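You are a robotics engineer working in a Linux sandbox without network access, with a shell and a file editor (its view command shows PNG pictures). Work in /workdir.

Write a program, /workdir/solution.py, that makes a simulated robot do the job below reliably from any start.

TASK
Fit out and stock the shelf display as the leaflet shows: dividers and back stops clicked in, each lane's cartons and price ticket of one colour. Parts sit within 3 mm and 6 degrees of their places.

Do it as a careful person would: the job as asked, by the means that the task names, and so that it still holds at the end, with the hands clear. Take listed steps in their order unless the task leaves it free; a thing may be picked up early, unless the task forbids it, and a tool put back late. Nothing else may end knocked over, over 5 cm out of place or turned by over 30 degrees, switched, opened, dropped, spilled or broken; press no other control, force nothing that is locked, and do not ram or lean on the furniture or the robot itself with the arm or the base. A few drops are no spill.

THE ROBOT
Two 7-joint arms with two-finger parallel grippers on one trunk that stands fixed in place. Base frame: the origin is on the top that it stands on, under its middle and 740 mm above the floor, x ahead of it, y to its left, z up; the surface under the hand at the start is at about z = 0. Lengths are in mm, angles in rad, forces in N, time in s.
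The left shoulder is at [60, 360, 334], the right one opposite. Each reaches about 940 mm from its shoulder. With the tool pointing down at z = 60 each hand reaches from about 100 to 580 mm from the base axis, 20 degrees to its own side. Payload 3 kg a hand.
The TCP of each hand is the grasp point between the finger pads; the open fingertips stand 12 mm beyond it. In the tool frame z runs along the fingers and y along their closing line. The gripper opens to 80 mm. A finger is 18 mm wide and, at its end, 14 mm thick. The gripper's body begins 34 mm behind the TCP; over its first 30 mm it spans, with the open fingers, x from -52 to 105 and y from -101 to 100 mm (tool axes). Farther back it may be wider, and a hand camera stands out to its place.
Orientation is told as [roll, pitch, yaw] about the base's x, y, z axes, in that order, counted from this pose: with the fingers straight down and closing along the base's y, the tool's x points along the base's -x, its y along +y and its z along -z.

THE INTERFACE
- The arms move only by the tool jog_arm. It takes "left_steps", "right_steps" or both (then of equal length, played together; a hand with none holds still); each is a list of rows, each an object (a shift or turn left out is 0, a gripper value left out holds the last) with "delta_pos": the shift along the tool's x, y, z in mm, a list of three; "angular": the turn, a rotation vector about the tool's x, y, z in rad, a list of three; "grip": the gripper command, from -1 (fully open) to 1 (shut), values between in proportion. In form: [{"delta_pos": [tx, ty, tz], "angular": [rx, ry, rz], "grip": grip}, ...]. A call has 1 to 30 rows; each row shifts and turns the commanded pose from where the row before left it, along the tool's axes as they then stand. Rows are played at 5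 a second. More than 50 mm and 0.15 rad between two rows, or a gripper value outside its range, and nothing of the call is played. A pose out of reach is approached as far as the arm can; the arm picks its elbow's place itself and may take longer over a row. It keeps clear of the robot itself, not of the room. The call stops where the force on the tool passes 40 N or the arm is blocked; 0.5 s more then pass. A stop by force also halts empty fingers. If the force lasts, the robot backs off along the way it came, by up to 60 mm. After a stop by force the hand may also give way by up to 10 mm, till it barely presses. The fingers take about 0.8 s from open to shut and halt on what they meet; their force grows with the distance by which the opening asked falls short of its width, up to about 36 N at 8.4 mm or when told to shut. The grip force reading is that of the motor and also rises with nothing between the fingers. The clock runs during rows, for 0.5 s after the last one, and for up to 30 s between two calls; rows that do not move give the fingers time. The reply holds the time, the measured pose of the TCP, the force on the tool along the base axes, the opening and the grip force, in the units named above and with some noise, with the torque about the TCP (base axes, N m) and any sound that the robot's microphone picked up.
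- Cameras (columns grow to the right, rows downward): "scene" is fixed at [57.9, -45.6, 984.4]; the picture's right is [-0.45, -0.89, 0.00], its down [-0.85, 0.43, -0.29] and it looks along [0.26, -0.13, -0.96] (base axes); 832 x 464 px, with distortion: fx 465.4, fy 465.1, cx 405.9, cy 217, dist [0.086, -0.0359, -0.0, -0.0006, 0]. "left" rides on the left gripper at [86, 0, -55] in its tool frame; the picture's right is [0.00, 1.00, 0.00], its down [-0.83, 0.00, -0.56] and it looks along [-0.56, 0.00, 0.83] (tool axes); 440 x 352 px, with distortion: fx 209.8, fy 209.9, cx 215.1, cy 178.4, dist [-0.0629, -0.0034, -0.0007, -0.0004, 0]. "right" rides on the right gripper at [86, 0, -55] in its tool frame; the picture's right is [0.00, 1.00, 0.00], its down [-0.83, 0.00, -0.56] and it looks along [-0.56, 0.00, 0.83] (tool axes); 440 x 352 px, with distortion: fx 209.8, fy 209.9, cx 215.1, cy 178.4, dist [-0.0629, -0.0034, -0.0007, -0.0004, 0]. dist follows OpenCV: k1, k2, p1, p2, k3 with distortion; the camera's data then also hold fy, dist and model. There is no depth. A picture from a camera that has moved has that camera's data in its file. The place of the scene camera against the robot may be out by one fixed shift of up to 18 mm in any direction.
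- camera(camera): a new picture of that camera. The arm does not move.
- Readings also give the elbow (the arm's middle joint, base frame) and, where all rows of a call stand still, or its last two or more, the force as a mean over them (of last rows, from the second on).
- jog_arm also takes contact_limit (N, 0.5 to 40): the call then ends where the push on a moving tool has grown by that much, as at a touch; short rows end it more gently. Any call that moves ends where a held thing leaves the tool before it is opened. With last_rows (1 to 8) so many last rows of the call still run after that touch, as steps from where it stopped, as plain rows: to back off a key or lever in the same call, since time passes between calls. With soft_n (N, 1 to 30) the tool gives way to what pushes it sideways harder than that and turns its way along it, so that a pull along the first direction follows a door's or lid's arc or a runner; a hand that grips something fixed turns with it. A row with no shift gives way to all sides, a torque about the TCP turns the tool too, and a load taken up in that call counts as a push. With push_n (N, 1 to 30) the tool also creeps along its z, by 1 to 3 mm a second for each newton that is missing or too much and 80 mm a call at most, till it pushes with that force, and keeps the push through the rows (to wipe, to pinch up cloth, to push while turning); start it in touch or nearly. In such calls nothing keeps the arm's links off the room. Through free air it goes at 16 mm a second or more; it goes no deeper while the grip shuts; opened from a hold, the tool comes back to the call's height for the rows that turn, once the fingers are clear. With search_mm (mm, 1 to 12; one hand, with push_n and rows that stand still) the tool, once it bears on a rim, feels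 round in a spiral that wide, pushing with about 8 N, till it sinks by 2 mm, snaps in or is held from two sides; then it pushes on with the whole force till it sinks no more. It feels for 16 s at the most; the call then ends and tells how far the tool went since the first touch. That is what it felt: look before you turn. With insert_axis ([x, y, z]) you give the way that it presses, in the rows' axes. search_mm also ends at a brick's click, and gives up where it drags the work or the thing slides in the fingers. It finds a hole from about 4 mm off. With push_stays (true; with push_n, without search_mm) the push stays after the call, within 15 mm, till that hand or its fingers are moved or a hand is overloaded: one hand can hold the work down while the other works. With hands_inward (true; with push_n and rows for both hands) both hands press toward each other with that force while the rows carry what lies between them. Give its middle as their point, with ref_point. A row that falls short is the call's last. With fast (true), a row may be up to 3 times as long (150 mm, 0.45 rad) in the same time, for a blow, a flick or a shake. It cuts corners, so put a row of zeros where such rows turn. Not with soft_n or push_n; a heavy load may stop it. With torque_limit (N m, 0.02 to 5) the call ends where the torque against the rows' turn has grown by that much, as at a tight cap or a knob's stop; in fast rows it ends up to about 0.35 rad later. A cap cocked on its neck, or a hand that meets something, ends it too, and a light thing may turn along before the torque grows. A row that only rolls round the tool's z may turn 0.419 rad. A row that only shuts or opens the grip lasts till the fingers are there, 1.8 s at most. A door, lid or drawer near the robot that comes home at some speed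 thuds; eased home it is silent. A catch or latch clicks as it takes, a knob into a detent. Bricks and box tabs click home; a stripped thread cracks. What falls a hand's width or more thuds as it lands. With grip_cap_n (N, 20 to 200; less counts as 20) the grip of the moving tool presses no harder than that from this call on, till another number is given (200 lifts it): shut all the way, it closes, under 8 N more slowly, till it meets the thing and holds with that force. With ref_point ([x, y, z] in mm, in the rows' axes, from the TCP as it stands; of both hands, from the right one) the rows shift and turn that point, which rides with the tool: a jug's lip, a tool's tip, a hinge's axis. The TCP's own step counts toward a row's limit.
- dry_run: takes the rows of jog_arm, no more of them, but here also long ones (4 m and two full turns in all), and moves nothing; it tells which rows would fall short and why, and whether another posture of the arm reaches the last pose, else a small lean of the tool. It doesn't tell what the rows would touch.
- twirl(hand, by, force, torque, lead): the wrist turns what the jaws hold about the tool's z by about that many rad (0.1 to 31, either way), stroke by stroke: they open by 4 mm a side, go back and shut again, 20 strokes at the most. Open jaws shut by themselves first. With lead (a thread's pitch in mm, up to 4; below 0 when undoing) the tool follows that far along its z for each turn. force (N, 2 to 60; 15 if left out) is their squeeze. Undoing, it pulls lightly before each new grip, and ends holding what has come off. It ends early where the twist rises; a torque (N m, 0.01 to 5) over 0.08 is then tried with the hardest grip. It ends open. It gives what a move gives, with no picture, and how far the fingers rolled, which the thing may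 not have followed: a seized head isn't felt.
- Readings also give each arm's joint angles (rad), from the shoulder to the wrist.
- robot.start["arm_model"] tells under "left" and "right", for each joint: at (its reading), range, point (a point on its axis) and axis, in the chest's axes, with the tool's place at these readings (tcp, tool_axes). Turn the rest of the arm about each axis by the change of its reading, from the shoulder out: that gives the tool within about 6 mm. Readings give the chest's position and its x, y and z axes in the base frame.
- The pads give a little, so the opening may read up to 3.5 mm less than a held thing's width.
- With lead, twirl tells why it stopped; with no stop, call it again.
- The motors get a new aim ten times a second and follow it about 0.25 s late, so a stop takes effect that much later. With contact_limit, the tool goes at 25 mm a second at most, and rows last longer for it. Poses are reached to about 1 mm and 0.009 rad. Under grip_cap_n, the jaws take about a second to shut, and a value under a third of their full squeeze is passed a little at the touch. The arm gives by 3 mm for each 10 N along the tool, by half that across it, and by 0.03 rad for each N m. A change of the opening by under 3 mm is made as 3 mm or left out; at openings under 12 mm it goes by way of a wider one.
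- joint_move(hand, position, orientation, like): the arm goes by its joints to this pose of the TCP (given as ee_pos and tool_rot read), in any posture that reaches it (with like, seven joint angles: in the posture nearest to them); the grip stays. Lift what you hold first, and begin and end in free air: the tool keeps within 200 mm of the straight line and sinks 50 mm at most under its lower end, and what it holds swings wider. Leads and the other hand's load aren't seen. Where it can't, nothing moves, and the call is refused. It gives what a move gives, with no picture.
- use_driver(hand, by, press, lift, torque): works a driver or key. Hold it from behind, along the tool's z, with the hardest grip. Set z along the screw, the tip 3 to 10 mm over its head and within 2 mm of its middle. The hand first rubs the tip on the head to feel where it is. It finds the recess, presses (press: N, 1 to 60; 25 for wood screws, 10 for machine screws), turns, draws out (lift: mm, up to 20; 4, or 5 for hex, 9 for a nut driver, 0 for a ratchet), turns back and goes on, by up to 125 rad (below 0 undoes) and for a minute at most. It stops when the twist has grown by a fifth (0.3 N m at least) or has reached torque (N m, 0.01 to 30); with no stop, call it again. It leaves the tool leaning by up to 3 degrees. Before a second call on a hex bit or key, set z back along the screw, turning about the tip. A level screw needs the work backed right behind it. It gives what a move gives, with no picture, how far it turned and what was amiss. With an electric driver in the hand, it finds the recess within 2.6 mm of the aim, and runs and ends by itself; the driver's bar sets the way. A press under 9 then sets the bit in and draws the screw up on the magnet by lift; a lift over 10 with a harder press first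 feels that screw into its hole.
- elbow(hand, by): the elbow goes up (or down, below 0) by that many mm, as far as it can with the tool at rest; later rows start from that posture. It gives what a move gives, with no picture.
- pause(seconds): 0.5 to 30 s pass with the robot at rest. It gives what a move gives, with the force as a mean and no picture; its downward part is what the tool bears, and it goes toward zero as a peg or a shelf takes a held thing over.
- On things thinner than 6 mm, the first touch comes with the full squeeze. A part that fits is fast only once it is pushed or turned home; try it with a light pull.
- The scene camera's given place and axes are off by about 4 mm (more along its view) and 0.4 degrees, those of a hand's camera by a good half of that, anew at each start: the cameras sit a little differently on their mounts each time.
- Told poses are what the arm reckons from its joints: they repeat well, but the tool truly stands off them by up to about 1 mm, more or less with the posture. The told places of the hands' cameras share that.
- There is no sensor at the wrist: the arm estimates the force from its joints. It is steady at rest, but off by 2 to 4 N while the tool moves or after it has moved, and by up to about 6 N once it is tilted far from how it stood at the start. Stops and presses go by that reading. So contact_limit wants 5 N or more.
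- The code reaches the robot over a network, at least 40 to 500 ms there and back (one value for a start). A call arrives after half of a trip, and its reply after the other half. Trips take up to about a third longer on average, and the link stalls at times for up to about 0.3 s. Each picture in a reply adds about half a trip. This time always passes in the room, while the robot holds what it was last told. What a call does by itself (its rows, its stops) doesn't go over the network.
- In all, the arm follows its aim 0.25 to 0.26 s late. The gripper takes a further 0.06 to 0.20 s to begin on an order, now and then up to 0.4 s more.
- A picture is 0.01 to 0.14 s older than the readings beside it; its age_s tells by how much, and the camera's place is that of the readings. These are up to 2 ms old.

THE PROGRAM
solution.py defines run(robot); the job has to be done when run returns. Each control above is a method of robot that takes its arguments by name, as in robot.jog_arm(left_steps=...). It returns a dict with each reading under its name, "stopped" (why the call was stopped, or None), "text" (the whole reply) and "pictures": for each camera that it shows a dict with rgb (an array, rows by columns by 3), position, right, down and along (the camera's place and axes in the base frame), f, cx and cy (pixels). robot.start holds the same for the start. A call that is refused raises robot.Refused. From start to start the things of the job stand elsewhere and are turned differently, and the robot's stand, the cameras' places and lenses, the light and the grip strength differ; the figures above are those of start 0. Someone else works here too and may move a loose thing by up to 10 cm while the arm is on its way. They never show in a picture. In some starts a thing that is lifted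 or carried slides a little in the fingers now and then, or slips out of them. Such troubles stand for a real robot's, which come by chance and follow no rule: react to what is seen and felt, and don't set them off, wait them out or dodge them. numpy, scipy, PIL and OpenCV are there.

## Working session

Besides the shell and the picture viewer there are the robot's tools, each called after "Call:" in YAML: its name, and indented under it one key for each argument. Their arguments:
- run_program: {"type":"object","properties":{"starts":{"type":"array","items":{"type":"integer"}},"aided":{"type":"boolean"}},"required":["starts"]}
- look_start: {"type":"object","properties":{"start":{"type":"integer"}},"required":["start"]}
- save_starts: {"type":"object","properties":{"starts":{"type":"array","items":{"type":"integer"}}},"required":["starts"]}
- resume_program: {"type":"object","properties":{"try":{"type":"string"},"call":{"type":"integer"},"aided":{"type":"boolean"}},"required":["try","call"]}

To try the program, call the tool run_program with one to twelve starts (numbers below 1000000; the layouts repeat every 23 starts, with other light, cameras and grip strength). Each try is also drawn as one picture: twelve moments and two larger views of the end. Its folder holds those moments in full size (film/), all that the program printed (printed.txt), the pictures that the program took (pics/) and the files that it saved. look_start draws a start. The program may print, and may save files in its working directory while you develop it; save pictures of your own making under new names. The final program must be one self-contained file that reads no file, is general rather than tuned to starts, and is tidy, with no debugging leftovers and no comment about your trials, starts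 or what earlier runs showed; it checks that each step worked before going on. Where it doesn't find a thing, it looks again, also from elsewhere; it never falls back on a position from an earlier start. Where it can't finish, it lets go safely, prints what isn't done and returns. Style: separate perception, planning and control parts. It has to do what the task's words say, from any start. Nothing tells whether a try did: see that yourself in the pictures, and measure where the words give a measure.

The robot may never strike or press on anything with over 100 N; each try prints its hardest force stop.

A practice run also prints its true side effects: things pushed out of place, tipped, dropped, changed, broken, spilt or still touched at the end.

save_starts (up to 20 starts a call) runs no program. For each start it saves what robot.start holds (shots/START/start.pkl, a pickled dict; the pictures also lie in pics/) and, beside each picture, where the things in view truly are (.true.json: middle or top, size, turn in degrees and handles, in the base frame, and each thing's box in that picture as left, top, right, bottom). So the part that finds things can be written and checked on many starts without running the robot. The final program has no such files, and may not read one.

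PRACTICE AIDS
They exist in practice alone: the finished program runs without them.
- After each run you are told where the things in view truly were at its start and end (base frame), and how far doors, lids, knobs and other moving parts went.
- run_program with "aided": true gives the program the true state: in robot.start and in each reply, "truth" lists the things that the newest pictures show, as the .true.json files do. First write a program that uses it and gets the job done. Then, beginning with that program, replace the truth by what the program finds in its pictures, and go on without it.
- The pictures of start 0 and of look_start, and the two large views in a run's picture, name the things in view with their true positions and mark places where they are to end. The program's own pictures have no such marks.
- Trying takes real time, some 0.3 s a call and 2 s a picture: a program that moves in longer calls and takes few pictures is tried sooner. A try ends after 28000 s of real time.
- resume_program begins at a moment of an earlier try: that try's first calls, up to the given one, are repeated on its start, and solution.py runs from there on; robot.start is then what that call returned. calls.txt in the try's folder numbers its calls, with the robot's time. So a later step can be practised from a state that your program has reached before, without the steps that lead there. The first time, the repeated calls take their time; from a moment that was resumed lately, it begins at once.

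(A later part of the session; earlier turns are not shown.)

```bash
cd /workdir; sed -n '/^class Boxes/,$p' src/a_geometry.py; W=190 dev/tx.sh 39 31 836 946 " base \| rack \| tray \|locate5\|locate3\| ins \|stop\*\|take \|leave " | cut -c1-170
```

```text
class Boxes:
    """A set of oriented boxes."""

    def __init__(self, middle=(), half=(), axes=None):
        self.middle = np.array(middle, float).reshape(-1, 3)
        self.half = np.array(half, float).reshape(-1, 3)
        self.axes = np.tile(np.eye(3), (len(self.middle), 1, 1)) if axes is None else np.array(axes, float)

    @staticmethod
    def spanning(*spans):
        """Boxes along the axes, each given as (x0, x1, y0, y1, z0, z1)."""
        spans = np.array(spans, float).reshape(-1, 3, 2)
        return Boxes(spans.mean(2), np.abs(spans[:, :, 1] - spans[:, :, 0]) / 2)

    @staticmethod
    def joined(sets):
        sets = [Boxes()] + list(sets)
        return Boxes(*(np.concatenate([getattr(s, key) for s in sets]) for key in ("middle", "half", "axes")))

    def __len__(self):
        return len(self.middle)

    def __add__(self, other):
        return Boxes.joined([self, other])

    def __getitem__(self, which):
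        return Boxes(self.middle[which], self.half[which], self.axes[which].reshape(-1, 3, 3))

    def at(self, where):
        return Boxes(apply(where, self.middle), self.half, where[:3, :3] @ self.axes)

    def grown(self, by):
        return Boxes(self.middle, self.half + by, self.axes)

    def corners(self):
        return (self.middle[:, None] + np.einsum("kij,kcj->kci", self.axes, self.half[:, None] * CORNER_SIGNS))

    def skin(self, step):
        """Points spread over the boxes' faces, and for each its outward normal times the area that it stands for."""
        points, areas = [], []
        for middle, half, axes in zip(self.middle, self.half, self.axes):
            counts = np.ceil(2 * half / step)
            ticks = [((np.arange(n) + 0.5) * 2 / n - 1) * h for n, h in zip(counts, half)]
            for k, side in itertools.product(range(3), (-1, 1)):
                face = grid_of(*ticks[:k], [side * half[k]], *ticks[k + 1:])
                points.append(middle + face @ axes.T)
                areas.append(np.tile(side * axes[:, k] * 4 * half.prod() / half[k] / len(face), (len(face), 1)))
        return np.vstack(points), np.vstack(areas)

    def distance(self, points):
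        """Signed distance of each point from each box: shape (..., boxes)."""
        points = np.asarray(points, np.float32)
        flat, offsets = points.reshape(-1, 3), np.einsum("ki,kij->jk", self.middle, self.axes).astype(np.float32)
        x, y, z = (np.abs(flat @ self.axes[:, :, k].T.astype(np.float32) - offsets[k]) - self.half[:, k].astype(np.float32)
                   for k in range(3))
        outside = np.sqrt(np.maximum(x, 0) ** 2 + np.maximum(y, 0) ** 2 + np.maximum(z, 0) ** 2)
        return (outside + np.minimum(np.maximum(np.maximum(x, y), z), 0)).reshape(points.shape[:-1] + (len(self),))

    def gap(self, other):
        """Least gap between two sets along their separating axes; below 0 where they overlap."""
        if not len(self) or not len(other):
            return np.inf
        reach = other.distance(self.middle) - np.linalg.norm(self.half, axis=1)[:, None]
        i, j = np.nonzero(reach < 30.0)
        if not len(i):
            return reach.min()
        a, b = self.axes[i].transpose(0, 2, 1), other.axes[j].transpose(0, 2, 1)
        axes = np.concatenate([a, b, np.cross(a[:, :, None], b[:, None]).reshape(-1, 9, 3)], 1)
        length = np.linalg.norm(axes, axis=-1)
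        axes = axes / np.maximum(length, 1e-6)[..., None]
        gaps = np.abs(axes @ (self.middle[i] - other.middle[j])[..., None])[..., 0]
        gaps -= (np.abs(axes @ self.axes[i]) * self.half[i][:, None]).sum(-1)
        gaps -= (np.abs(axes @ other.axes[j]) * other.half[j][:, None]).sum(-1)
        return min(np.where(length > 1e-3, gaps, -np.inf).max(1).min(), 30.0)

    def blocks(self, eye, points, slack=0.5):
        """Which of the points are hidden from the eye by a box."""
        if not len(self) or not len(points):
            return np.zeros(len(points), bool)
        start = np.einsum("ki,kij->kj", eye - self.middle, self.axes)
        ray = np.einsum("ni,kij->nkj", points - eye, self.axes)
        ray = np.where(np.abs(ray) < 1e-9, 1e-9, ray)
        half = np.maximum(self.half - slack, 0.05)
        t0, t1 = (-half - start) / ray, (half - start) / ray
        enter, leave = np.minimum(t0, t1).max(-1), np.maximum(t0, t1).min(-1)
        return ((enter < leave) & (enter < 1) & (leave > 0)).any(1)
 838 1738.3 held [-0.2 0.2 -0.4 0.1 -0.1 -0.1] [0.78, 0.35, 0.36, 0.78] | true [-0.5 -2 -1.2] dyaw -0 tilt 20/20
 841 1747.5 held [1.5 0.1 1.8 -0 0.4 -0.] [0.74, 0.42, 0.42, 0.74] | true [1.2 -1.9 -0.7] dyaw -0 tilt 1/0
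 845 1785.0 SETBACK the orange ticket slipped out of the fingers
 847 1790.2 LOOK AGAIN [266 -214 35.] ['orange ticket']
 857 1807.1 UPDATE 3 [266 -214 35.]
 857 1807.1 review green carton* [317.7 -278.6] [0.4 1.3 0 0 0 0.3] m0.43 n342 t0.9 v3 | true [0.5 -0.6 0.] dyaw -0 tilt 0/0
 857 1807.1 review blue carton* [308.7 -147.] [0.1 -0.9 0 0 0 -0.] m0.50 n371 t0.9 v3 | true [0.1 -0.9 0.] dyaw 0 tilt 0/0
 857 1807.1 review blue ticket* [260.4 -150.3] [-0.6 -0.5 0 0 0 0.] m0.43 n292 t0.8 v3 | true [0.1 -0.2 0.] dyaw 0 tilt 0/0
 857 1807.1 review green ticket* [269.4 -282.] [-0.3 -0.3 0 0 0 -0.] m0.37 n291 t0.9 v3 | true [-0.7 -0.7 0.] dyaw 0 tilt 0/0
 880 1871.5 UPDATE 11 [266 -214 35.]
 880 1871.5 review blue ticket* [260.5 -150.3] [-0.4 -0.4 0 0 0 0.3] m0.43 n730 t0.8 v11 | true [0.1 -0.3 0.] dyaw -0 tilt 0/0
 880 1871.5 review green ticket* [269.5 -282.] [-0.2 -0.1 0 0 0 0.2] m0.43 n782 t0.8 v11 | true [-0.6 -0.8 0.] dyaw -0 tilt 0/0
 880 1871.5 SEARCH ['orange ticket']
 896 1926.3 UPDATE 3 [266 -214 35.]
 896 1926.3 review green carton* [317.7 -279.5] [-0.2 0.9 0 0 0 0.1] m0.45 n339 t0.9 v3 | true [0.2 0.8 0.] dyaw 0 tilt 0/0
 896 1926.3 review blue carton* [309.3 -147.8] [0.3 -1 0 0 0 0.2] m0.47 n304 t0.9 v3 | true [-0.3 0.1 0.] dyaw 0 tilt 0/0
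 896 1926.3 review blue ticket* [260.9 -150.9] [0.3 0.1 0 0 0 0.1] m0.41 n260 t0.8 v3 | true [0.3 -0.4 0.] dyaw 0 tilt 0/0
 896 1926.3 review green ticket* [269.3 -282.6] [-0.5 0.4 0 0 0 -0.5] m0.45 n268 t0.8 v3 | true [0.1 0.2 0.] dyaw 1 tilt 0/0
 910 1971.3 UPDATE 3 [353 -210 0.]
 910 1971.3 review green carton* [354.8 -276.1] [0.3 1.1 0 0 0 -0.1] m0.48 n304 t0.9 v3 | true [0.1 -0.8 0.] dyaw -1 tilt 0/0
 910 1971.3 review blue ticket* [260.7 -150.] [0.1 -0.1 0 0 0 0.] m0.47 n188 t0.9 v3 | true [0.2 -1.1 0.] dyaw 0 tilt 0/0
 910 1971.3 review green ticket* [269.4 -281.7] [0.2 -0.1 0 0 0 -0.6] m0.48 n194 t0.8 v3 | true [-0.5 -1.4 0.] dyaw 1 tilt 0/0
 910 1971.3 CHANGED orange ticket [269.2 -215.6 35.4 -86.6 176.7] | true [-1.8 -1.1 1.6] dyaw 1 tilt 9/177
 910 1971.3 CARRY orange ticket [269.2 -215.6 35.4 -86.6 176.7] -> [175.2 -176.2 31.2 48.4 176.7] rest cost 5.9
 924 2026.2 shut 47.6 18.5 [2 -3.5 0.9] 
 930 2037.3 held [0.7 0 0.8 0.1 -11.8 -0.1] [0.3, 0.17, 0.13, 0.32] | true [0.8 -0.1 4.9] dyaw 3 tilt 4/166
 930 2037.3 SETBACK the orange ticket needs another way down
 930 2037.3 RELEAVE [447.8 -27 27.8 -90 154.9] left c1.2 w48 o62.0 tip[0 -1 8.] lean0 n2 h140 q[0.6 0.2 0.2 2.2 -0 0.8 -2.3]
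 933 2043.6 held [0.1 0 0.1 0 0.1 -0.] [0.35, 0.42, 0.45, 0.37] | true [0.6 0.5 5.1] dyaw 2 tilt 10/155
 936 2052.4 held [-0 0.1 0 0 -0 -0.1] [0.35, 0.18, 0.24, 0.34] | true [-0.2 0.3 5.] dyaw 2 tilt 10/155
 943 2059.2 review orange ticket [447.8 -27.] [-0.3 2.5 28.5 4.2 177.8 21.3] m0.19 n143 t-1.0 v1 | true [18.6 1 -15.8] dyaw -0 tilt 90/11
 943 2059.2 SETBACK the orange ticket is not seen to stand as it was put
 945 2065.8 LOOK AGAIN [441 -27 14.] []
```

```bash
cd /workdir; sed -n '/^def agreement/,/^def find_base/p' src/e_finding.py | head -150; grep -n "^def " src/e_finding.py
```

```text
def agreement(views, kind, colour, where, others):
    """How well the pictures' colours bear out a part at a pose: from -1 to 1."""
    points, areas = apply(where, kind.skin[0]), kind.skin[1] @ where[:3, :3].T
    total = weight = 0.0
    for view in views:
        rays = view.eye - points
        sizes = (areas * rays).sum(1) / np.linalg.norm(rays, axis=1) ** 3
        seen = sizes > 0
        seen[seen] = view.shows(points[seen], others + kind.boxes.at(where))
        if seen.any():
            votes = sampled(view.votes(colour), view.pixels(points[seen]))
            total, weight = total + votes @ sizes[seen], weight + np.maximum(np.abs(votes), 0.4) @ sizes[seen]
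    return total / max(weight, 1e-3)


def print_lead(views, kind, colour, where, others):
    """By how much the print on a part bears out its pose rather than the same pose upside down."""
    (width, depth, height), (low, high, patch) = kind.size, kind.heading
    levels = np.arange(1.5, height - 1)
    face = grid_of(np.arange(2.5 - width / 2, width / 2 - 2), [0.0], levels)
    total, weight = 0.0, 50.0
    for view, side in itertools.product(views, (-1, 1)):
        points = apply(where, face + side * depth / 2 * Y)
        ray = view.eye - points.mean(0)
        facing = side * where[:3, 1] @ unit(ray)
        if facing > 0.25:
            seen = view.shows(points, others).reshape(-1, len(levels))
            purity = np.log(sampled(view.smooth, view.pixels(points)) + 12) @ CUE[colour][:3]
            ink = cv2.morphologyEx(purity.reshape(seen.shape), cv2.MORPH_BLACKHAT, np.ones((patch, patch)))
            sharpness = min(facing * view.focal[0] / np.linalg.norm(ray), 1.0) ** 2
            counted = sharpness * (seen & seen[:, ::-1] & (low <= levels) & (levels <= high))
            total, weight = total + (counted * (ink - ink[:, ::-1])).sum(), weight + counted.sum()
    return total / weight


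def find_loose(views, kind, colour, rests, floor_at, others):
    """Scores and poses of the parts of one kind and colour that the pictures show, the surest first."""
    rough = [entry for view in views for entry in rough_poses(view, kind, colour, rests, floor_at)]
    rated = []
    for _, guess in distinct(rough, kind, 9, 0.3)[:24]:
        if agreement(views, kind, colour, guess, others) > 0.2:
            found = fit(kind.edges[colour], kind.boxes, guess, views, (8, 8, 8 / kind.size[:2].max()), others=others)
            rated.append((found.match * agreement(views, kind, colour, found.pose, others), found.pose))
    return separate(rated, kind)


def holder_model(holder):
    """The edges and boxes of a holder that is still full."""
    edges = Edges.joined(kind.edges[kind.colours[0]].at(where) for kind, where in holder.stands if kind is not TICKET)
    return edges, Boxes.joined([holder.boxes] + [kind.boxes.at(where) for kind, where in holder.stands if kind is not FENCE])


def find_holder(model, guesses, views):
    fits = [fit(*model, guess, views, (6, 6, 0.06)) for guess in guesses]
    best = max(fits, key=lambda found: found.match, default=None)
    return best.pose if best and best.match > 0.3 else None


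def ticket_colours(views, poses, others):
    """The colours of the tickets at these poses; there is one of each."""
    face = grid_of(np.linspace(-22, 22, 12), [-1.5, 1.5], np.linspace(12, 30, 7))
    shares = []
    for where in poses:
        points = apply(where, face)
        seen = [view.shows(points, others + TICKET.boxes.at(where)) for view in views]
        shares.append({colour: sum((view.share_at(colour, points) * some).sum() for view, some in zip(views, seen))
                       for colour in LANE_COLOURS})
    return max(itertools.permutations(LANE_COLOURS),
               key=lambda order: sum(np.sqrt(share[colour]) for share, colour in zip(shares, order)))
12:def from_above(views, colour, z=0.0):
18:def bench_ends(views):
29:def rough_mount(view, told):
38:def calibrate(views, mounts, marks, others=Boxes(), pads=4.0):
72:def best_places(views, inside, around, yaws, z, count=1):
91:def find_base(views):
101:def find_leaflet(views):
120:def silhouette(view, boxes):
131:def rough_poses(view, kind, colour, rests, floor_at):
158:def likely_spots(views, colour, ground):
174:def tumbled_poses(views, kind, colour, spot, solid):
199:def distinct(rated, kind, distance, angle):
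208:def separate(rated, kind):
217:def misplacement(kind, a, b):
223:def agreement(views, kind, colour, where, others):
238:def print_lead(views, kind, colour, where, others):
258:def find_loose(views, kind, colour, rests, floor_at, others):
269:def holder_model(holder):
275:def find_holder(model, guesses, views):
281:def ticket_colours(views, poses, others):
```

```bash
cd /workdir; W=190 dev/tx.sh 39 31 820 846 " rack \| tray " | cut -c1-190;  python3 dev/calls.py 39 31 838 847 | cut -c1-220; cat > /tmp/a.py <<'E'
exec(open('dev/load.py').read())
R=Run((39,31))
W=R.place(910)
p=[q for q in W.parts if q.name=='orange ticket'][0]
cs=R.calls(847,857)+R.calls(881,910)
V=[R.view(c) for c in cs]
ims=[]
for v in V: ims.append(cropat(v,p.middle(),r=36,sc=3,text=v.call))
o=W.things([p])
for v in V[-3:]: ims.append(cropat(v,p.middle(),r=36,sc=3,trs=[Traces(v,p.edges.at(p.pose),o+p.boxes(),3)],text=v.call))
save(ims,6)
E
python3 /tmp/a.py
```

```text
 822 1706.8 locate5 orange ticket [175.2 -591.4] [1.2 -1.1 0 0 0 0.5] m0.71 n133 t0.3 v1 | true [-0.1 0.7 0.] dyaw -1 tilt 0/0
 822 1706.8 locate5 orange ticket [175.2 -591.4] [1.2 -1.1 0 0 0 0.5] m0.71 n133 t0.3 v1 | true [-0.1 0.7 0.] dyaw -1 tilt 0/0
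 825 1715.3 locate3 orange ticket [174.1 -592.7] [-0.3 0.4 0 0 0 -0.5] m0.70 n133 t1.0 v1 | true [-0.4 0.3 0.] dyaw -0 tilt 0/0
 825 1715.3 locate3 orange ticket [174.1 -592.7] [-0.3 0.2 0 0 0 -0.2] m0.68 n266 t0.9 v2 | true [-0.3 0.4 0.] dyaw -0 tilt 0/0
 829 1720.8 shut 47.3 18.4 [-2.4 0.8 0.8] 
 838 1738.3 held [-0.2 0.2 -0.4 0.1 -0.1 -0.1] [0.78, 0.35, 0.36, 0.78] | true [-0.5 -2 -1.2] dyaw -0 tilt 20/20
 838 1738.3 base [-1.4 0.5 0.6 0 0 0.1] m0.75 n546
 841 1747.5 held [1.5 0.1 1.8 -0 0.4 -0.] [0.74, 0.42, 0.42, 0.74] | true [1.2 -1.9 -0.7] dyaw -0 tilt 1/0
 841 1747.5 base [-0.3 -0.8 0.6 0 0 -0.1] m0.61 n310
 843 1750.5 ins [-0.6 0.6 11.7] [-1.9 1.9 0.5] row 2 (right hand): the held thing left the tool; the commanded pose is now the measured one 
 844 1768.2 ins [-2.5 2.4 6.5] [-1.7 6.2 8.6] {'push_n': 8, 'search_mm': 3} 
 845 1785.0 ins [-2.9 1.7 6.5] [-1.2 -3.6 8.9] {'push_n': 10, 'search_mm': 3} 
 845 1785.0 SETBACK the orange ticket slipped out of the fingers
839 jog r [ 264.4 -215.7   71.9] [-2.  1.  0.] 47.3   
840 jog r [ 264.7 -215.4   59.2] [-2.  1. -0.] 47.3   
842 jog r [ 264.6 -215.7   60.3] [-2.  1. -0.] 47.3   
843 jog r [ 265.3 -214.4   54.8] [-2.  2.  0.] 40.6  stopped in row 2 (right hand): the held thing left the tool; the commanded pose is now the measured one 
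844 jog r [ 266.9 -212.4   49.6] [-2.  6.  9.] 0.0 {'push_': 8, 'searc': 3}  
845 jog r [ 266.2 -212.    49.6] [-1. -4.  9.] 0.0 {'push_': 10, 'searc': 3}  
846 jog r [ 266.8 -208.5   56.3] [-2.  1. -1.] 0.0   
847 jog r [ 313.7 -178.7  206.9] [-2.  1. -2.] 0.0   
```

View /tmp/v.png

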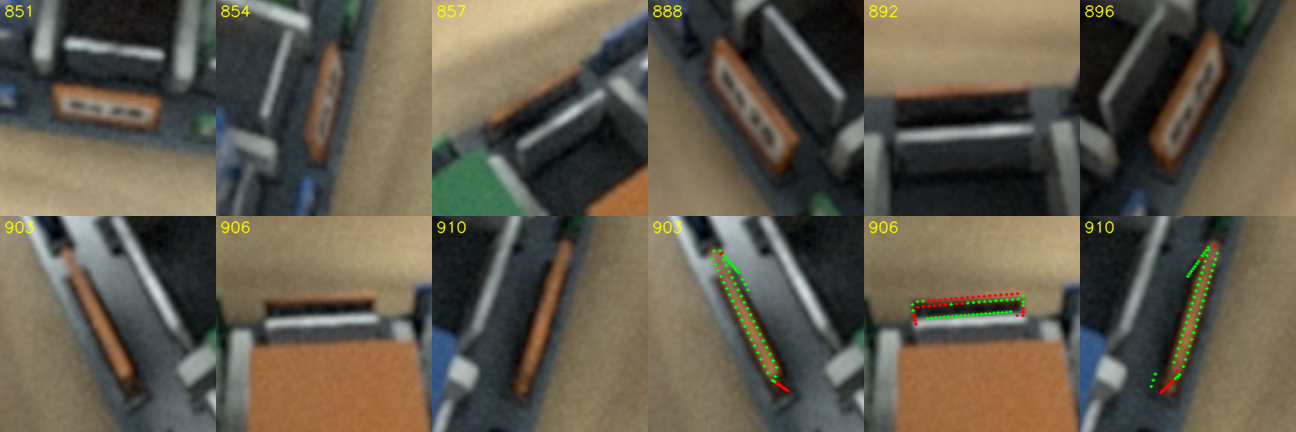

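```bash
cd /workdir; sed -n '120,222p' src/e_finding.py; cat > dev/tick.py <<'E'
exec(open('dev/load.py').read())
import re
rng=np.random.default_rng(int(sys.argv[1])); out=[]
for st in ([27,30,31,35,41],[28,33,37,38,39])[int(sys.argv[1])]:
    R=Run((39,st))
    ups=[(int(l.split()[0]),int(l.split()[3])) for l in R.trace if ' UPDATE ' in l]
    ups=[u for u in ups if u[1]==3 and not (st==31 and u[0]>910) and not (st==35 and u[0]>600)]
    for c,n in [ups[k] for k in rng.permutation(len(ups))[:7]]:
        V=[R.view(x) for x in R.calls(0,c)[-3:]]; W=R.place(c); w=Watch(W)
        for p in W.parts:
            if p.kind is TICKET:
                f=w.review(p,V)
                if f.seen>30: out.append(('true',st,c,p.colour,bool(p.seat),f.pose,f.match,f.seen,f.tint))
        for wh in W.sockets(TICKET):
            col=LANE_COLOURS[rng.integers(3)] if rng.random()<.6 else 'orange'
            alike=Boxes.joined(q.boxes() for q in W.parts if q.colour==col).grown(2.0)
            f=w.review(Part(TICKET,col,wh),V)
            if f.seen>30: out.append(('false',st,c,col,W.board_under(wh[:3,3]) is BASE,f.pose,f.match,f.seen,f.tint))
pickle.dump(out,open(f'/tmp/tick{sys.argv[1]}.pkl','wb'))
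E
export OMP_NUM_THREADS=1; time (python3 dev/tick.py 0 & (sleep 1; python3 dev/tick.py 1); wait)
python3 - <<'E'
import pickle,numpy as np
np.set_printoptions(precision=2,suppress=True)
o=pickle.load(open('/tmp/tick0.pkl','rb'))+pickle.load(open('/tmp/tick1.pkl','rb'))
for t in('true','false'):
  for b in (True,False):
    for col in('blue','orange','green'):
        a=np.array([x[6:] for x in o if x[0]==t and x[3]==col and x[4]==b])
        if len(a): print(t,'base' if b else 'tray',col,len(a),*[np.percentile(a[:,k],[0,10,50,90,100]) for k in (0,2)],np.median(a[:,1]))
E
```

```text
def silhouette(view, boxes):
    """The boxes' shape in the picture, with a margin, and the pixel at which it begins."""
    corners = boxes.corners()
    pixels = np.clip(view.pixels(corners).reshape(-1, 2), -150, 600)
    origin = np.floor(pixels.min(0)).astype(int) - 3
    shape = np.zeros(np.ceil(pixels.max(0) - origin + 4).astype(int)[::-1], np.float32)
    for outline in corners:
        view.paint(shape, outline, 1.0, origin)
    return shape, origin


def rough_poses(view, kind, colour, rests, floor_at):
    """Rough poses at which the kind's silhouette fits the picture's patches of a colour."""
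    vote, found, pad = view.votes(colour), [], 400
    _, _, stats, centres = cv2.connectedComponentsWithStats((vote > 0.2).astype(np.uint8))
    vote = np.pad(vote, pad)
    for (_, _, width, height, area), centre in zip(stats[1:], centres[1:]):
        trials, reach = [], min(int(max(width, height) / 2) + 2, 90)
        for rest in rests if area > 40 else ():
            middle = apply(rest, kind.middle)[2]
            floor = floor_at(view.at_height(centre, middle))
            if floor is None:
                continue
            x, y, _ = view.at_height(centre, floor + middle)
            for yaw in np.arange(0, 2 * np.pi / len(kind.likenesses), min(0.262, 8 / kind.size[:2].max())):
                shape, origin = silhouette(view, kind.boxes.at(flat_pose(x, y, yaw, floor) @ rest))
                if area < 0.3 * shape.sum():
                    continue
                rim = 0.7 * (cv2.dilate(shape, np.ones((7, 7), np.uint8)) - shape)
                (left, top), (right, bottom) = origin + pad - reach, origin + pad + reach + shape.shape[::-1]
                score = cv2.matchTemplate(vote[top:bottom, left:right], shape - rim, cv2.TM_CCORR)
                _, best, _, shift = cv2.minMaxLoc(score / (shape.sum() + rim.sum()))
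                spot = view.at_height(centre + shift - reach, floor + middle)
                trials.append((best, flat_pose(*spot[:2], yaw, floor) @ rest))
        found += distinct([trial for trial in trials if trial[0] > 0.4], kind, 12, 0.5)[:3]
    return found


def likely_spots(views, colour, ground):
    """Points over the ground, which is a mask on the map, that look this colour from all sides."""
    points = MAP_POINTS[::2, ::2, None] + np.arange(4, 100, 12)[:, None] * Z
    total, count = np.zeros(points.shape[:3]), np.ones(points.shape[:3])
    over = points[ground[::2, ::2]]
    for view in views:
        seen = view.shows(over)
        total[ground[::2, ::2]] += seen * sampled(view.votes(colour), view.pixels(over))
        count[ground[::2, ::2]] += seen
    score, spots = gaussian_filter(np.maximum(total / count, 0) ** 3, 1.0), []
    while len(spots) < 3 and score.max() > 0.02:
        spots.append(points[np.unravel_index(score.argmax(), score.shape)])
        score[np.linalg.norm((points - spots[-1])[..., :2], axis=-1) < 60] = 0
    return spots


def tumbled_poses(views, kind, colour, spot, solid):
    """Rough poses near a spot, at any tilt, in which a part covers the most of its colour and keeps out of the solid."""
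    def cover(middles, turns):
        points, normals = middles[:, None] + skin @ turns.transpose(0, 2, 1), areas @ turns.transpose(0, 2, 1)
        shown = sum(np.maximum(normals @ unit(view.eye - spot), 0) * sampled(vote, view.pixels(points))
                    for view, vote in zip(views, votes))
        return shown.sum(1) - len(views) * ramp(solid.distance(points).min(-1), -1, -6) @ np.linalg.norm(areas, axis=1)

    views = sorted(views, key=lambda view: (not view.shows(spot[None])[0], np.linalg.norm(view.eye - spot)))[:4]
    votes, rng, size = [view.votes(colour) for view in views], np.random.default_rng(0), kind.size.max()
    solid = solid[np.argsort(solid.distance(spot))[:12]]
    skin, areas = kind.boxes.at(pose(-kind.middle)).skin(1.3 * np.sqrt(size))
    middles, turns = spot + rng.normal(0, size / 6, (1000, 3)), Rotation.from_quat(rng.normal(size=(1000, 4))).as_matrix()
    kept, brood = 25, 16
    best = np.argsort(-cover(middles, turns))[:kept]
    for stride in np.geomspace(10, 1, 16):
        steps = rng.normal(0, stride, (kept * brood, 6)) * (np.arange(kept * brood) % brood > 0)[:, None]
        middles = np.repeat(middles[best], brood, 0) + steps[:, :3] / 2
        turns = Rotation.from_rotvec(steps[:, 3:] / 30).as_matrix() @ np.repeat(turns[best], brood, 0)
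        covered = cover(middles, turns)
        best = covered.reshape(kept, brood).argmax(1) + brood * np.arange(kept)
    rated = [(covered[k], pose(middles[k], turns[k]) @ pose(-kind.middle)) for k in best]
    return [where for _, where in distinct(rated, kind, 8, 0.3)[:4]]


def distinct(rated, kind, distance, angle):
    """The best of the rated poses, leaving out those near a better one."""
    kept = []
    for score, where in sorted(rated, key=lambda entry: -entry[0]):
        if all(np.any(np.array(misplacement(kind, where, other)) > (distance, angle)) for _, other in kept):
            kept.append((score, where))
    return kept


def separate(rated, kind):
    """The best of the rated poses, leaving out those at which the part would overlap a better one."""
    kept = []
    for score, where in sorted(rated, key=lambda entry: -entry[0]):
        if kind.boxes.at(where).gap(Boxes.joined(kind.boxes.at(other) for _, other in kept)) > -2:
            kept.append((score, where))
    return kept


def misplacement(kind, a, b):
    """Distance between the middles of two poses of a part, and the least angle between them."""
    cosine = max((np.trace(a[:3, :3].T @ (b @ like)[:3, :3]) - 1) / 2 for like in kind.likenesses)
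    return np.linalg.norm(apply(a, kind.middle) - apply(b, kind.middle)), np.arccos(np.clip(cosine, -1, 1))


true base blue 20 [0.41 0.42 0.65 0.77 0.8 ] [0.56 0.77 0.86 0.93 0.96] 121.0
true base orange 16 [0.41 0.77 0.82 0.88 0.89] [-0.11  0.04  0.42  0.58  0.6 ] 106.0
true base green 20 [0.36 0.46 0.62 0.69 0.76] [0.33 0.72 0.91 0.95 0.96] 121.0
true tray blue 35 [0.02 0.56 0.66 0.78 0.81] [-0.62 -0.32  0.11  0.38  0.58] 181.0
true tray orange 29 [0.05 0.32 0.45 0.7  0.76] [-0.8  -0.38  0.14  0.74  0.81] 132.0
true tray green 35 [0.03 0.54 0.67 0.78 0.83] [-0.13  0.36  0.56  0.78  0.99] 201.0
false base blue 18 [0.08 0.11 0.29 0.38 0.45] [-0.96 -0.93 -0.91 -0.64 -0.26] 213.5
false base orange 61 [0.06 0.09 0.25 0.34 0.63] [-1.   -0.99 -0.9  -0.66 -0.19] 215.0
false base green 26 [0.06 0.07 0.13 0.23 0.27] [-0.98 -0.91 -0.87 -0.62 -0.28] 193.0
false tray blue 9 [0.01 0.01 0.04 0.07 0.1 ] [-1.   -1.   -1.   -0.97 -0.89] 139.0
false tray orange 33 [0.01 0.02 0.04 0.08 0.21] [-1.   -1.   -1.   -0.97 -0.91] 180.0
false tray green 10 [0.02 0.02 0.02 0.05 0.06] [-1. -1. -1. -1. -1.] 166.0
real	1m54.205s
user	3m43.222s
sys	0m0.535s
```

```bash
cd /workdir; cat > dev/tick2.py <<'E'
exec(open('dev/load.py').read())
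o=pickle.load(open('/tmp/tick0.pkl','rb'))+pickle.load(open('/tmp/tick1.pkl','rb'))
pts,ar=TICKET.skin; keep=~((np.abs(pts[:,0])<21.1)&(pts[:,2]>8.4)&(pts[:,2]<27.3))
K=copy.copy(TICKET); K.skin=(pts[keep],ar[keep])
res=[]; last=None
for x in o:
    if last is None or last[0]!=x[1]: R=Run((39,x[1]))
    if last!=x[1:3]: V=[R.view(c) for c in R.calls(0,x[2])[-3:]]; W=R.place(x[2]); last=x[1:3]
    near=[p for p in W.parts if p.kind is TICKET and np.linalg.norm(p.middle()-apply(x[5],TICKET.middle))<12]
    oth=W.things(near)
    res.append((x[6],x[8],agreement(V,K,x[3],x[5],oth)))
res=np.array(res)
for t in('true','false'):
  for b in (True,False):
    for col in('blue','orange','green'):
        a=res[[x[0]==t and x[3]==col and x[4]==b and (t=='false' or x[6]>.1) for x in o]]
        if len(a): print(t,'base' if b else 'tray',col,len(a),*[np.percentile(a[:,k],[0,10,50,90,100]) for k in (1,2)])
for x,r in zip(o,res):
    if x[0]=='true' and x[6]<.35: print(x[1:5],r,x[7])
E
time python3 dev/tick2.py
```

```text
true base blue 20 [0.56 0.77 0.86 0.93 0.96] [0.72 0.82 0.88 0.93 0.97]
true base orange 16 [-0.11  0.04  0.42  0.58  0.6 ] [-0.07  0.06  0.46  0.6   0.61]
true base green 20 [0.33 0.72 0.91 0.95 0.96] [0.5  0.76 0.92 0.95 0.97]
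true tray blue 34 [-0.52 -0.3   0.12  0.39  0.58] [-0.28  0.01  0.48  0.74  0.83]
true tray orange 28 [-0.8  -0.28  0.14  0.74  0.81] [-0.88  0.26  0.66  0.88  0.96]
true tray green 34 [-0.13  0.36  0.56  0.77  0.8 ] [0.13 0.64 0.78 0.88 0.94]
false base blue 18 [-0.96 -0.93 -0.91 -0.64 -0.26] [-0.9  -0.87 -0.84 -0.64 -0.22]
false base orange 61 [-1.   -0.99 -0.9  -0.66 -0.19] [-1.   -1.   -0.86 -0.67  0.19]
false base green 26 [-0.98 -0.91 -0.87 -0.62 -0.28] [-0.95 -0.85 -0.81 -0.62 -0.2 ]
false tray blue 9 [-1.   -1.   -1.   -0.97 -0.89] [-1.   -1.   -1.   -0.9  -0.53]
false tray orange 33 [-1.   -1.   -1.   -0.97 -0.91] [-1.   -1.   -1.   -0.95 -0.84]
false tray green 10 [-1. -1. -1. -1. -1.] [-1.   -1.   -1.   -0.98 -0.82]
(31, 461, 'orange', False) [ 0.32 -0.8  -0.88] 133
(31, 710, 'orange', False) [ 0.3  -0.56 -0.25] 69
(33, 384, 'orange', False) [ 0.27 -0.2   0.21] 69
(33, 497, 'orange', False) [0.34 0.14 0.47] 69
(37, 519, 'orange', False) [0.35 0.81 0.77] 83
(38, 64, 'green', False) [0.03 0.99 0.98] 105
(38, 64, 'blue', False) [ 0.02 -0.62 -0.36] 89
(38, 64, 'orange', False) [ 0.05 -0.62 -0.4 ] 109
real	0m11.160s
user	0m11.036s
sys	0m0.429s
```

```bash
cd /workdir; cat > /tmp/e.py <<'E'
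exec(open('dev/sub.py').read())
sub('d_models.py','''    corners, lines = [(-21.1, 8.4), (21.1, 8.4), (21.1, 27.3), (-21.1, 27.3), (-21.1, 8.4)], []
''','''    half, low, high = TICKET_PANEL
    corners, lines = [(-half, low), (half, low), (half, high), (-half, high), (-half, low)], []
''','''BLEED = 0.3 ''','''TICKET_PANEL = (21.1, 8.4, 27.3)  # half its width, and its lower and upper edge
BLEED = 0.3 ''')
sub('e_finding.py','''    """How well the pictures' colours bear out a part at a pose: from -1 to 1."""
    points, areas = apply(where, kind.skin[0]), kind.skin[1] @ where[:3, :3].T
''','''    """How well the pictures' colours bear out a part at a pose: from -1 to 1.

    Only a ticket's narrow border is coloured; allowance is made for its blurring into the bench."""
    (x, _, z), (half, low, high) = kind.skin[0].T, TICKET_PANEL
    coloured = (np.abs(x) > half) | (z < low) | (z > high) | (kind is not TICKET)
    points, areas = apply(where, kind.skin[0][coloured]), kind.skin[1][coloured] @ where[:3, :3].T
''','''    return total / max(weight, 1e-3)
''','''    return min((total + 0.4 * weight * (kind is TICKET)) / max(weight, 1e-3), 1.0)
''')
sub('e_zwatch.py','''        return Sighting(where, found.match, found.seen, tint, trust * found.match * found.seen / (found.seen + 60))
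''','''        match = found.match * (1 - 0.25 * (kind is TICKET) * ramp(where[2, 2], -0.3, -0.7))  # they seldom land on their heads
        return Sighting(where, match, found.seen, tint, trust * match * found.seen / (found.seen + 60))
''')
E
python3 /tmp/e.py; cat > /tmp/a.py <<'E'
exec(open('dev/load.py').read())
_s=Watch._strangers
def s2(self,*a):
    r=_s(self,*a)
    if a[1] is TICKET: print('   strangers',[(round(float(s),2),P(w).tolist()) for s,w in r[:3]])
    return r
Watch._strangers=s2
R=Run((39,31))
for c in (857,896,910):
    W=R.place(c-1); V=[R.view(x) for x in R.calls(0,c)[-3:]]; p=W.lost[0]
    f=Watch(W).review(Part(TICKET,'orange',W.base@STEPS[5][2].pose),V); print(c,P(f.pose),f.match,f.seen,f.tint,f.score)
    Watch(W).update(V,p.middle()); print(c,p in W.lost,P(p.pose),bool(p.seat))
R=Run((39,35))
for c in (608,):
    W=R.place(c-1); V=[R.view(x) for x in R.calls(0,c)[-3:]]; p=[q for q in W.parts if q.name=='orange ticket'][0]
    f=Watch(W).review(p,V); print(c,P(f.pose),f.match,f.seen,f.tint,f.score)
    Watch(W).update(V,np.array([150,-442,40.])); print(c,p in W.lost,P(p.pose),bool(p.seat))
E
time python3 /tmp/a.py
```

```text
857 [ 263.7 -214.9    7.5  -86.2   11.6] 0.5524270875687521 292 0.2984003310957086 0.2734918883200686
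   strangers [(0.28, [263.7, -214.8, 7.4, -86.3, 11.6]), (0.09, [490.1, -205.0, 49.8, -169.3, 79.7]), (0.0, [163.9, -441.8, 8.0, -85.3, 0.0])]
857 True [ 266.3 -213.6   19.9  -86.1    0.2] False
896 [ 262.6 -216.1    7.4  -86.3   13.3] 0.6276660933499837 331 0.5935747869325888 0.5313490457770962
   strangers [(0.53, [262.6, -216.3, 7.4, -86.3, 13.2]), (0.26, [485.8, -175.4, 47.1, -12.7, 70.5]), (0.22, [491.9, -207.3, 50.4, -150.0, 85.8])]
896 False [ 262.6 -216.3    7.4  -86.3   13.2] False
910 [ 268.6 -216.1    6.9  -85.9    1.9] 0.5483301148384792 256 1.0 0.4442168018944641
   strangers [(0.45, [268.6, -216.1, 6.9, -86.0, 1.9]), (0.27, [506.5, -27.9, 70.8, -119.7, 92.1]), (0.0, [164.1, -441.8, 8.0, -85.8, 0.0])]
910 False [ 269.  -215.8    7.   -86.     0. ] False
608 [ 216.4 -377.3    8.   -90.     0. ] 0.4167859835226511 306 1.0 0.34846041245336407
   strangers [(0.35, [216.4, -377.3, 8.0, -89.9, 0.0]), (0.0, [445.3, -129.5, 8.1, 77.2, 9.8]), (0.0, [468.5, 0.6, 7.0, 77.7, 0.0])]
608 False [ 216.4 -377.5    8.   -89.9    0. ] False
real	1m38.479s
user	1m51.059s
sys	0m0.960s
```

```bash
cd /workdir; cat > dev/head.py <<'E'
import glob,re,numpy as np
def arr(s): return np.array([float(x) for x in re.findall(r'-?\d+\.?\d*',s)])
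for f in sorted(glob.glob('runs/*/trace.txt')):
    L=open(f).read().split('\n')
    for i,l in enumerate(L):
        if 'CARRY header [' in l and 'seat' in l:
            a,b=[arr(x) for x in re.findall(r'\[([^\]]*)\]',l)]; ua,ub=[np.array([np.cos(np.radians(t[3])),np.sin(np.radians(t[3]))]) for t in (a,b)]
            row=[f[5:-10].replace('start',''),L[i+1].split()[1][0],re.search(r'lean\d+',L[i+1])[0][4:]]; ins=[]
            for m in L[i+3:i+40]:
                if 'CARRY' in m or 'SETBACK' in m or 'LOOK' in m: break
                t=re.search(r'true \[([^\]]*)\]',m)
                if t and ('v2' in m or 'held' in m): row.append(f"{arr(t[1])[:2]@(ua if 'v2' in m else ub):5.1f}")
                if ' ins ' in m and ('touch' in m or 'push' in m): ins.append(arr(re.search(r'\[([^\]]*)\]',m)[1])[2])
            print(*row,np.round(ins,0)); break
E
python3 dev/head.py | column -c 200
```

```text
bash: column: command not found
Exception ignored on flushing sys.stdout:
BrokenPipeError: [Errno 32] Broken pipe
```

```bash
cd /workdir; python3 dev/head.py | paste - - - | sed 's/  */ /g'
```

```text
021_0 l 0 -1.0 -0.7 []	021_1 l 0 -0.7 -0.0 [20. 0.]	021_2 l 0 -0.7 -0.7 [20. 0.]
021_5 l 0 -0.1 -0.8 [20. -0.]	022_0 l 0 -0.7 -1.0 -0.4 []	022_1 l 0 0.3 -0.9 []
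022_2 l 0 0.7 0.1 0.7 [20. 19. 19.]	022_3 l 0 0.3 0.6 []	022_4 l 0 0.4 2.2 []
022_7 l 0 0.2 0.6 -0.0 [20. 19. -2.]	025_11 r 0 0.6 0.5 -0.1 [0.]	025_12 l 0 -0.2 0.0 -0.5 [18. 5. 0.]
025_15 l 0 -0.1 -0.3 -1.1 [-0.]	025_17 l 0 1.2 0.7 1.0 [-0.]	025_18 l 0 -0.1 -0.7 -1.1 [-0.]
025_20 r 15 -0.5 -0.3 -0.7 [0.]	025_22 l 0 0.8 1.0 1.7 [0.]	025_6 l 0 -0.4 0.6 -0.1 [19. -1.]
025_7 l 0 0.5 0.7 0.2 [0.]	025_8 l 0 0.1 0.4 1.0 [1.]	025_9 l 0 -0.4 -0.0 -0.1 [0.]
028_0 l 0 -0.3 -0.5 -0.9 [-0.]	028_1 l 0 0.4 -0.7 0.1 [0.]	028_10 l 0 0.2 0.2 0.8 [18. 0.]
028_13 l 0 0.3 -0.2 -0.2 [0.]	028_14 l 0 -0.3 0.8 0.2 [18. 1.]	028_16 l 0 -0.6 -1.2 -1.5 [0.]
028_2 l 0 0.0 0.6 1.2 [18. 18. 17.]	028_3 l 0 0.0 -0.4 0.6 [20. 0.]	028_4 l 0 0.5 1.4 1.0 [19. 10. 10.]
028_5 l 0 -0.2 0.2 0.1 [-0.]	031_2 l 0 0.3 -0.4 -0.4 [0.]	032_14 l 0 -0.6 -0.3 -0.2 [20. -0.]
032_15 l 0 0.1 -0.6 -0.6 [-0.]	032_16 l 0 -0.1 -0.6 -1.3 [0.]	032_19 l 0 -0.5 -1.4 -1.2 [-0.]
032_20 r 0 0.3 0.1 0.5 [-1.]	032_21 r 0 -0.1 0.6 0.1 [0.]	032_7 l 0 1.0 1.1 0.7 [0.]
032_8 l 0 0.7 1.2 1.6 [19. -0.]	038_23 l 0 -0.2 -1.2 -0.8 [0.]	038_24 l 0 -0.0 -0.1 -0.7 [0.]
038_25 l 0 0.1 -0.1 -0.5 [-0.]	038_26 l 0 0.1 []	038_29 l 0 0.2 1.2 1.0 [0.]
038_32 l 0 -0.5 0.1 0.1 [-0.]	038_34 r 0 0.2 -0.7 -0.3 [0.]	038_36 l 0 0.4 -0.9 -0.6 [0.]
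038_40 l 0 0.7 0.3 0.3 [19. 0.]	038_45 l 0 0.6 0.1 -0.2 [-1.]	039_27 l 0 -0.0 0.5 -0.1 [-0.]
039_28 l 0 0.3 -0.7 -1.5 [20. -0.]	039_30 l 0 0.0 -0.2 -0.0 [20. 0.]	039_31 l 0 0.0 1.0 1.4 [20. -1.]
039_33 l 0 0.4 0.0 -0.1 [0.]	039_35 l 0 -0.6 0.0 -0.3 [0.]	039_37 l 0 -0.6 -0.8 -0.2 [-0.]
039_38 l 0 -0.5 -0.3 -0.4 [-0.]	039_39 l 0 0.3 -0.1 -0.0 [0.]	039_41 l 0 1.1 0.9 0.7 [13. 11. 10.]
```

```bash
cd /workdir; ls; wc -l src/*.py; diff -rq src /tmp/src039; ls dev; ls runs 2>/dev/null | tail -5; df -h /workdir | tail -1; free -m
```

```text
__pycache__
dev
pics
runs
shots
solution.py
src
start0
   213 src/a_geometry.py
   144 src/b_robot.py
   331 src/c_edges.py
   221 src/d_models.py
   295 src/e_finding.py
   205 src/e_workplace.py
   219 src/e_zwatch.py
   153 src/f_motion.py
   269 src/g_grasps.py
   248 src/g_routes.py
   207 src/g_tasks.py
   105 src/h_rig.py
   140 src/i_arms.py
   322 src/k_handler.py
   133 src/l_job.py
  3205 total
Files src/d_models.py and /tmp/src039/d_models.py differ
Files src/e_finding.py and /tmp/src039/e_finding.py differ
Files src/e_zwatch.py and /tmp/src039/e_zwatch.py differ
acc.py
alarms.py
build.sh
calls.py
cam.py
cases
drop.py
dry.py
embed.py
ev.sh
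evalcases.py
expA.py
expB.py
expC.py
feas.py
fing.py
geo.pkl
geo.py
head.py
held.py
held0.pkl
held1.pkl
held38.pkl
heldev.py
heldset.py
heldset2.py
hook.py
ins.py
jumps.py
k0.py
kin.py
lay
load.py
map.py
mcdrop.py
mcrake.py
mkcases.py
mock.py
p16.py
p17.py
p18.py
p19.py
p20.py
p23.py
p29.py
p33.py
plan.py
plancase.py
probe2.py
probe_lib.py
res.sh
resume.py
sb.sh
sub.py
survey0.py
survey1.py
t1.py
t2.py
t3.py
tick.py
tick2.py
tops.py
touch.py
tr.py
trace.py
tx.sh
view.py
why.py
039_start35
039_start37
039_start38
039_start39
039_start41
/dev/vda        252G  6.2G   75G   8% /
               total        used        free      shared  buff/cache   available
Mem:            3984         356        3185          13         691        3628
Swap:              0           0           0
```

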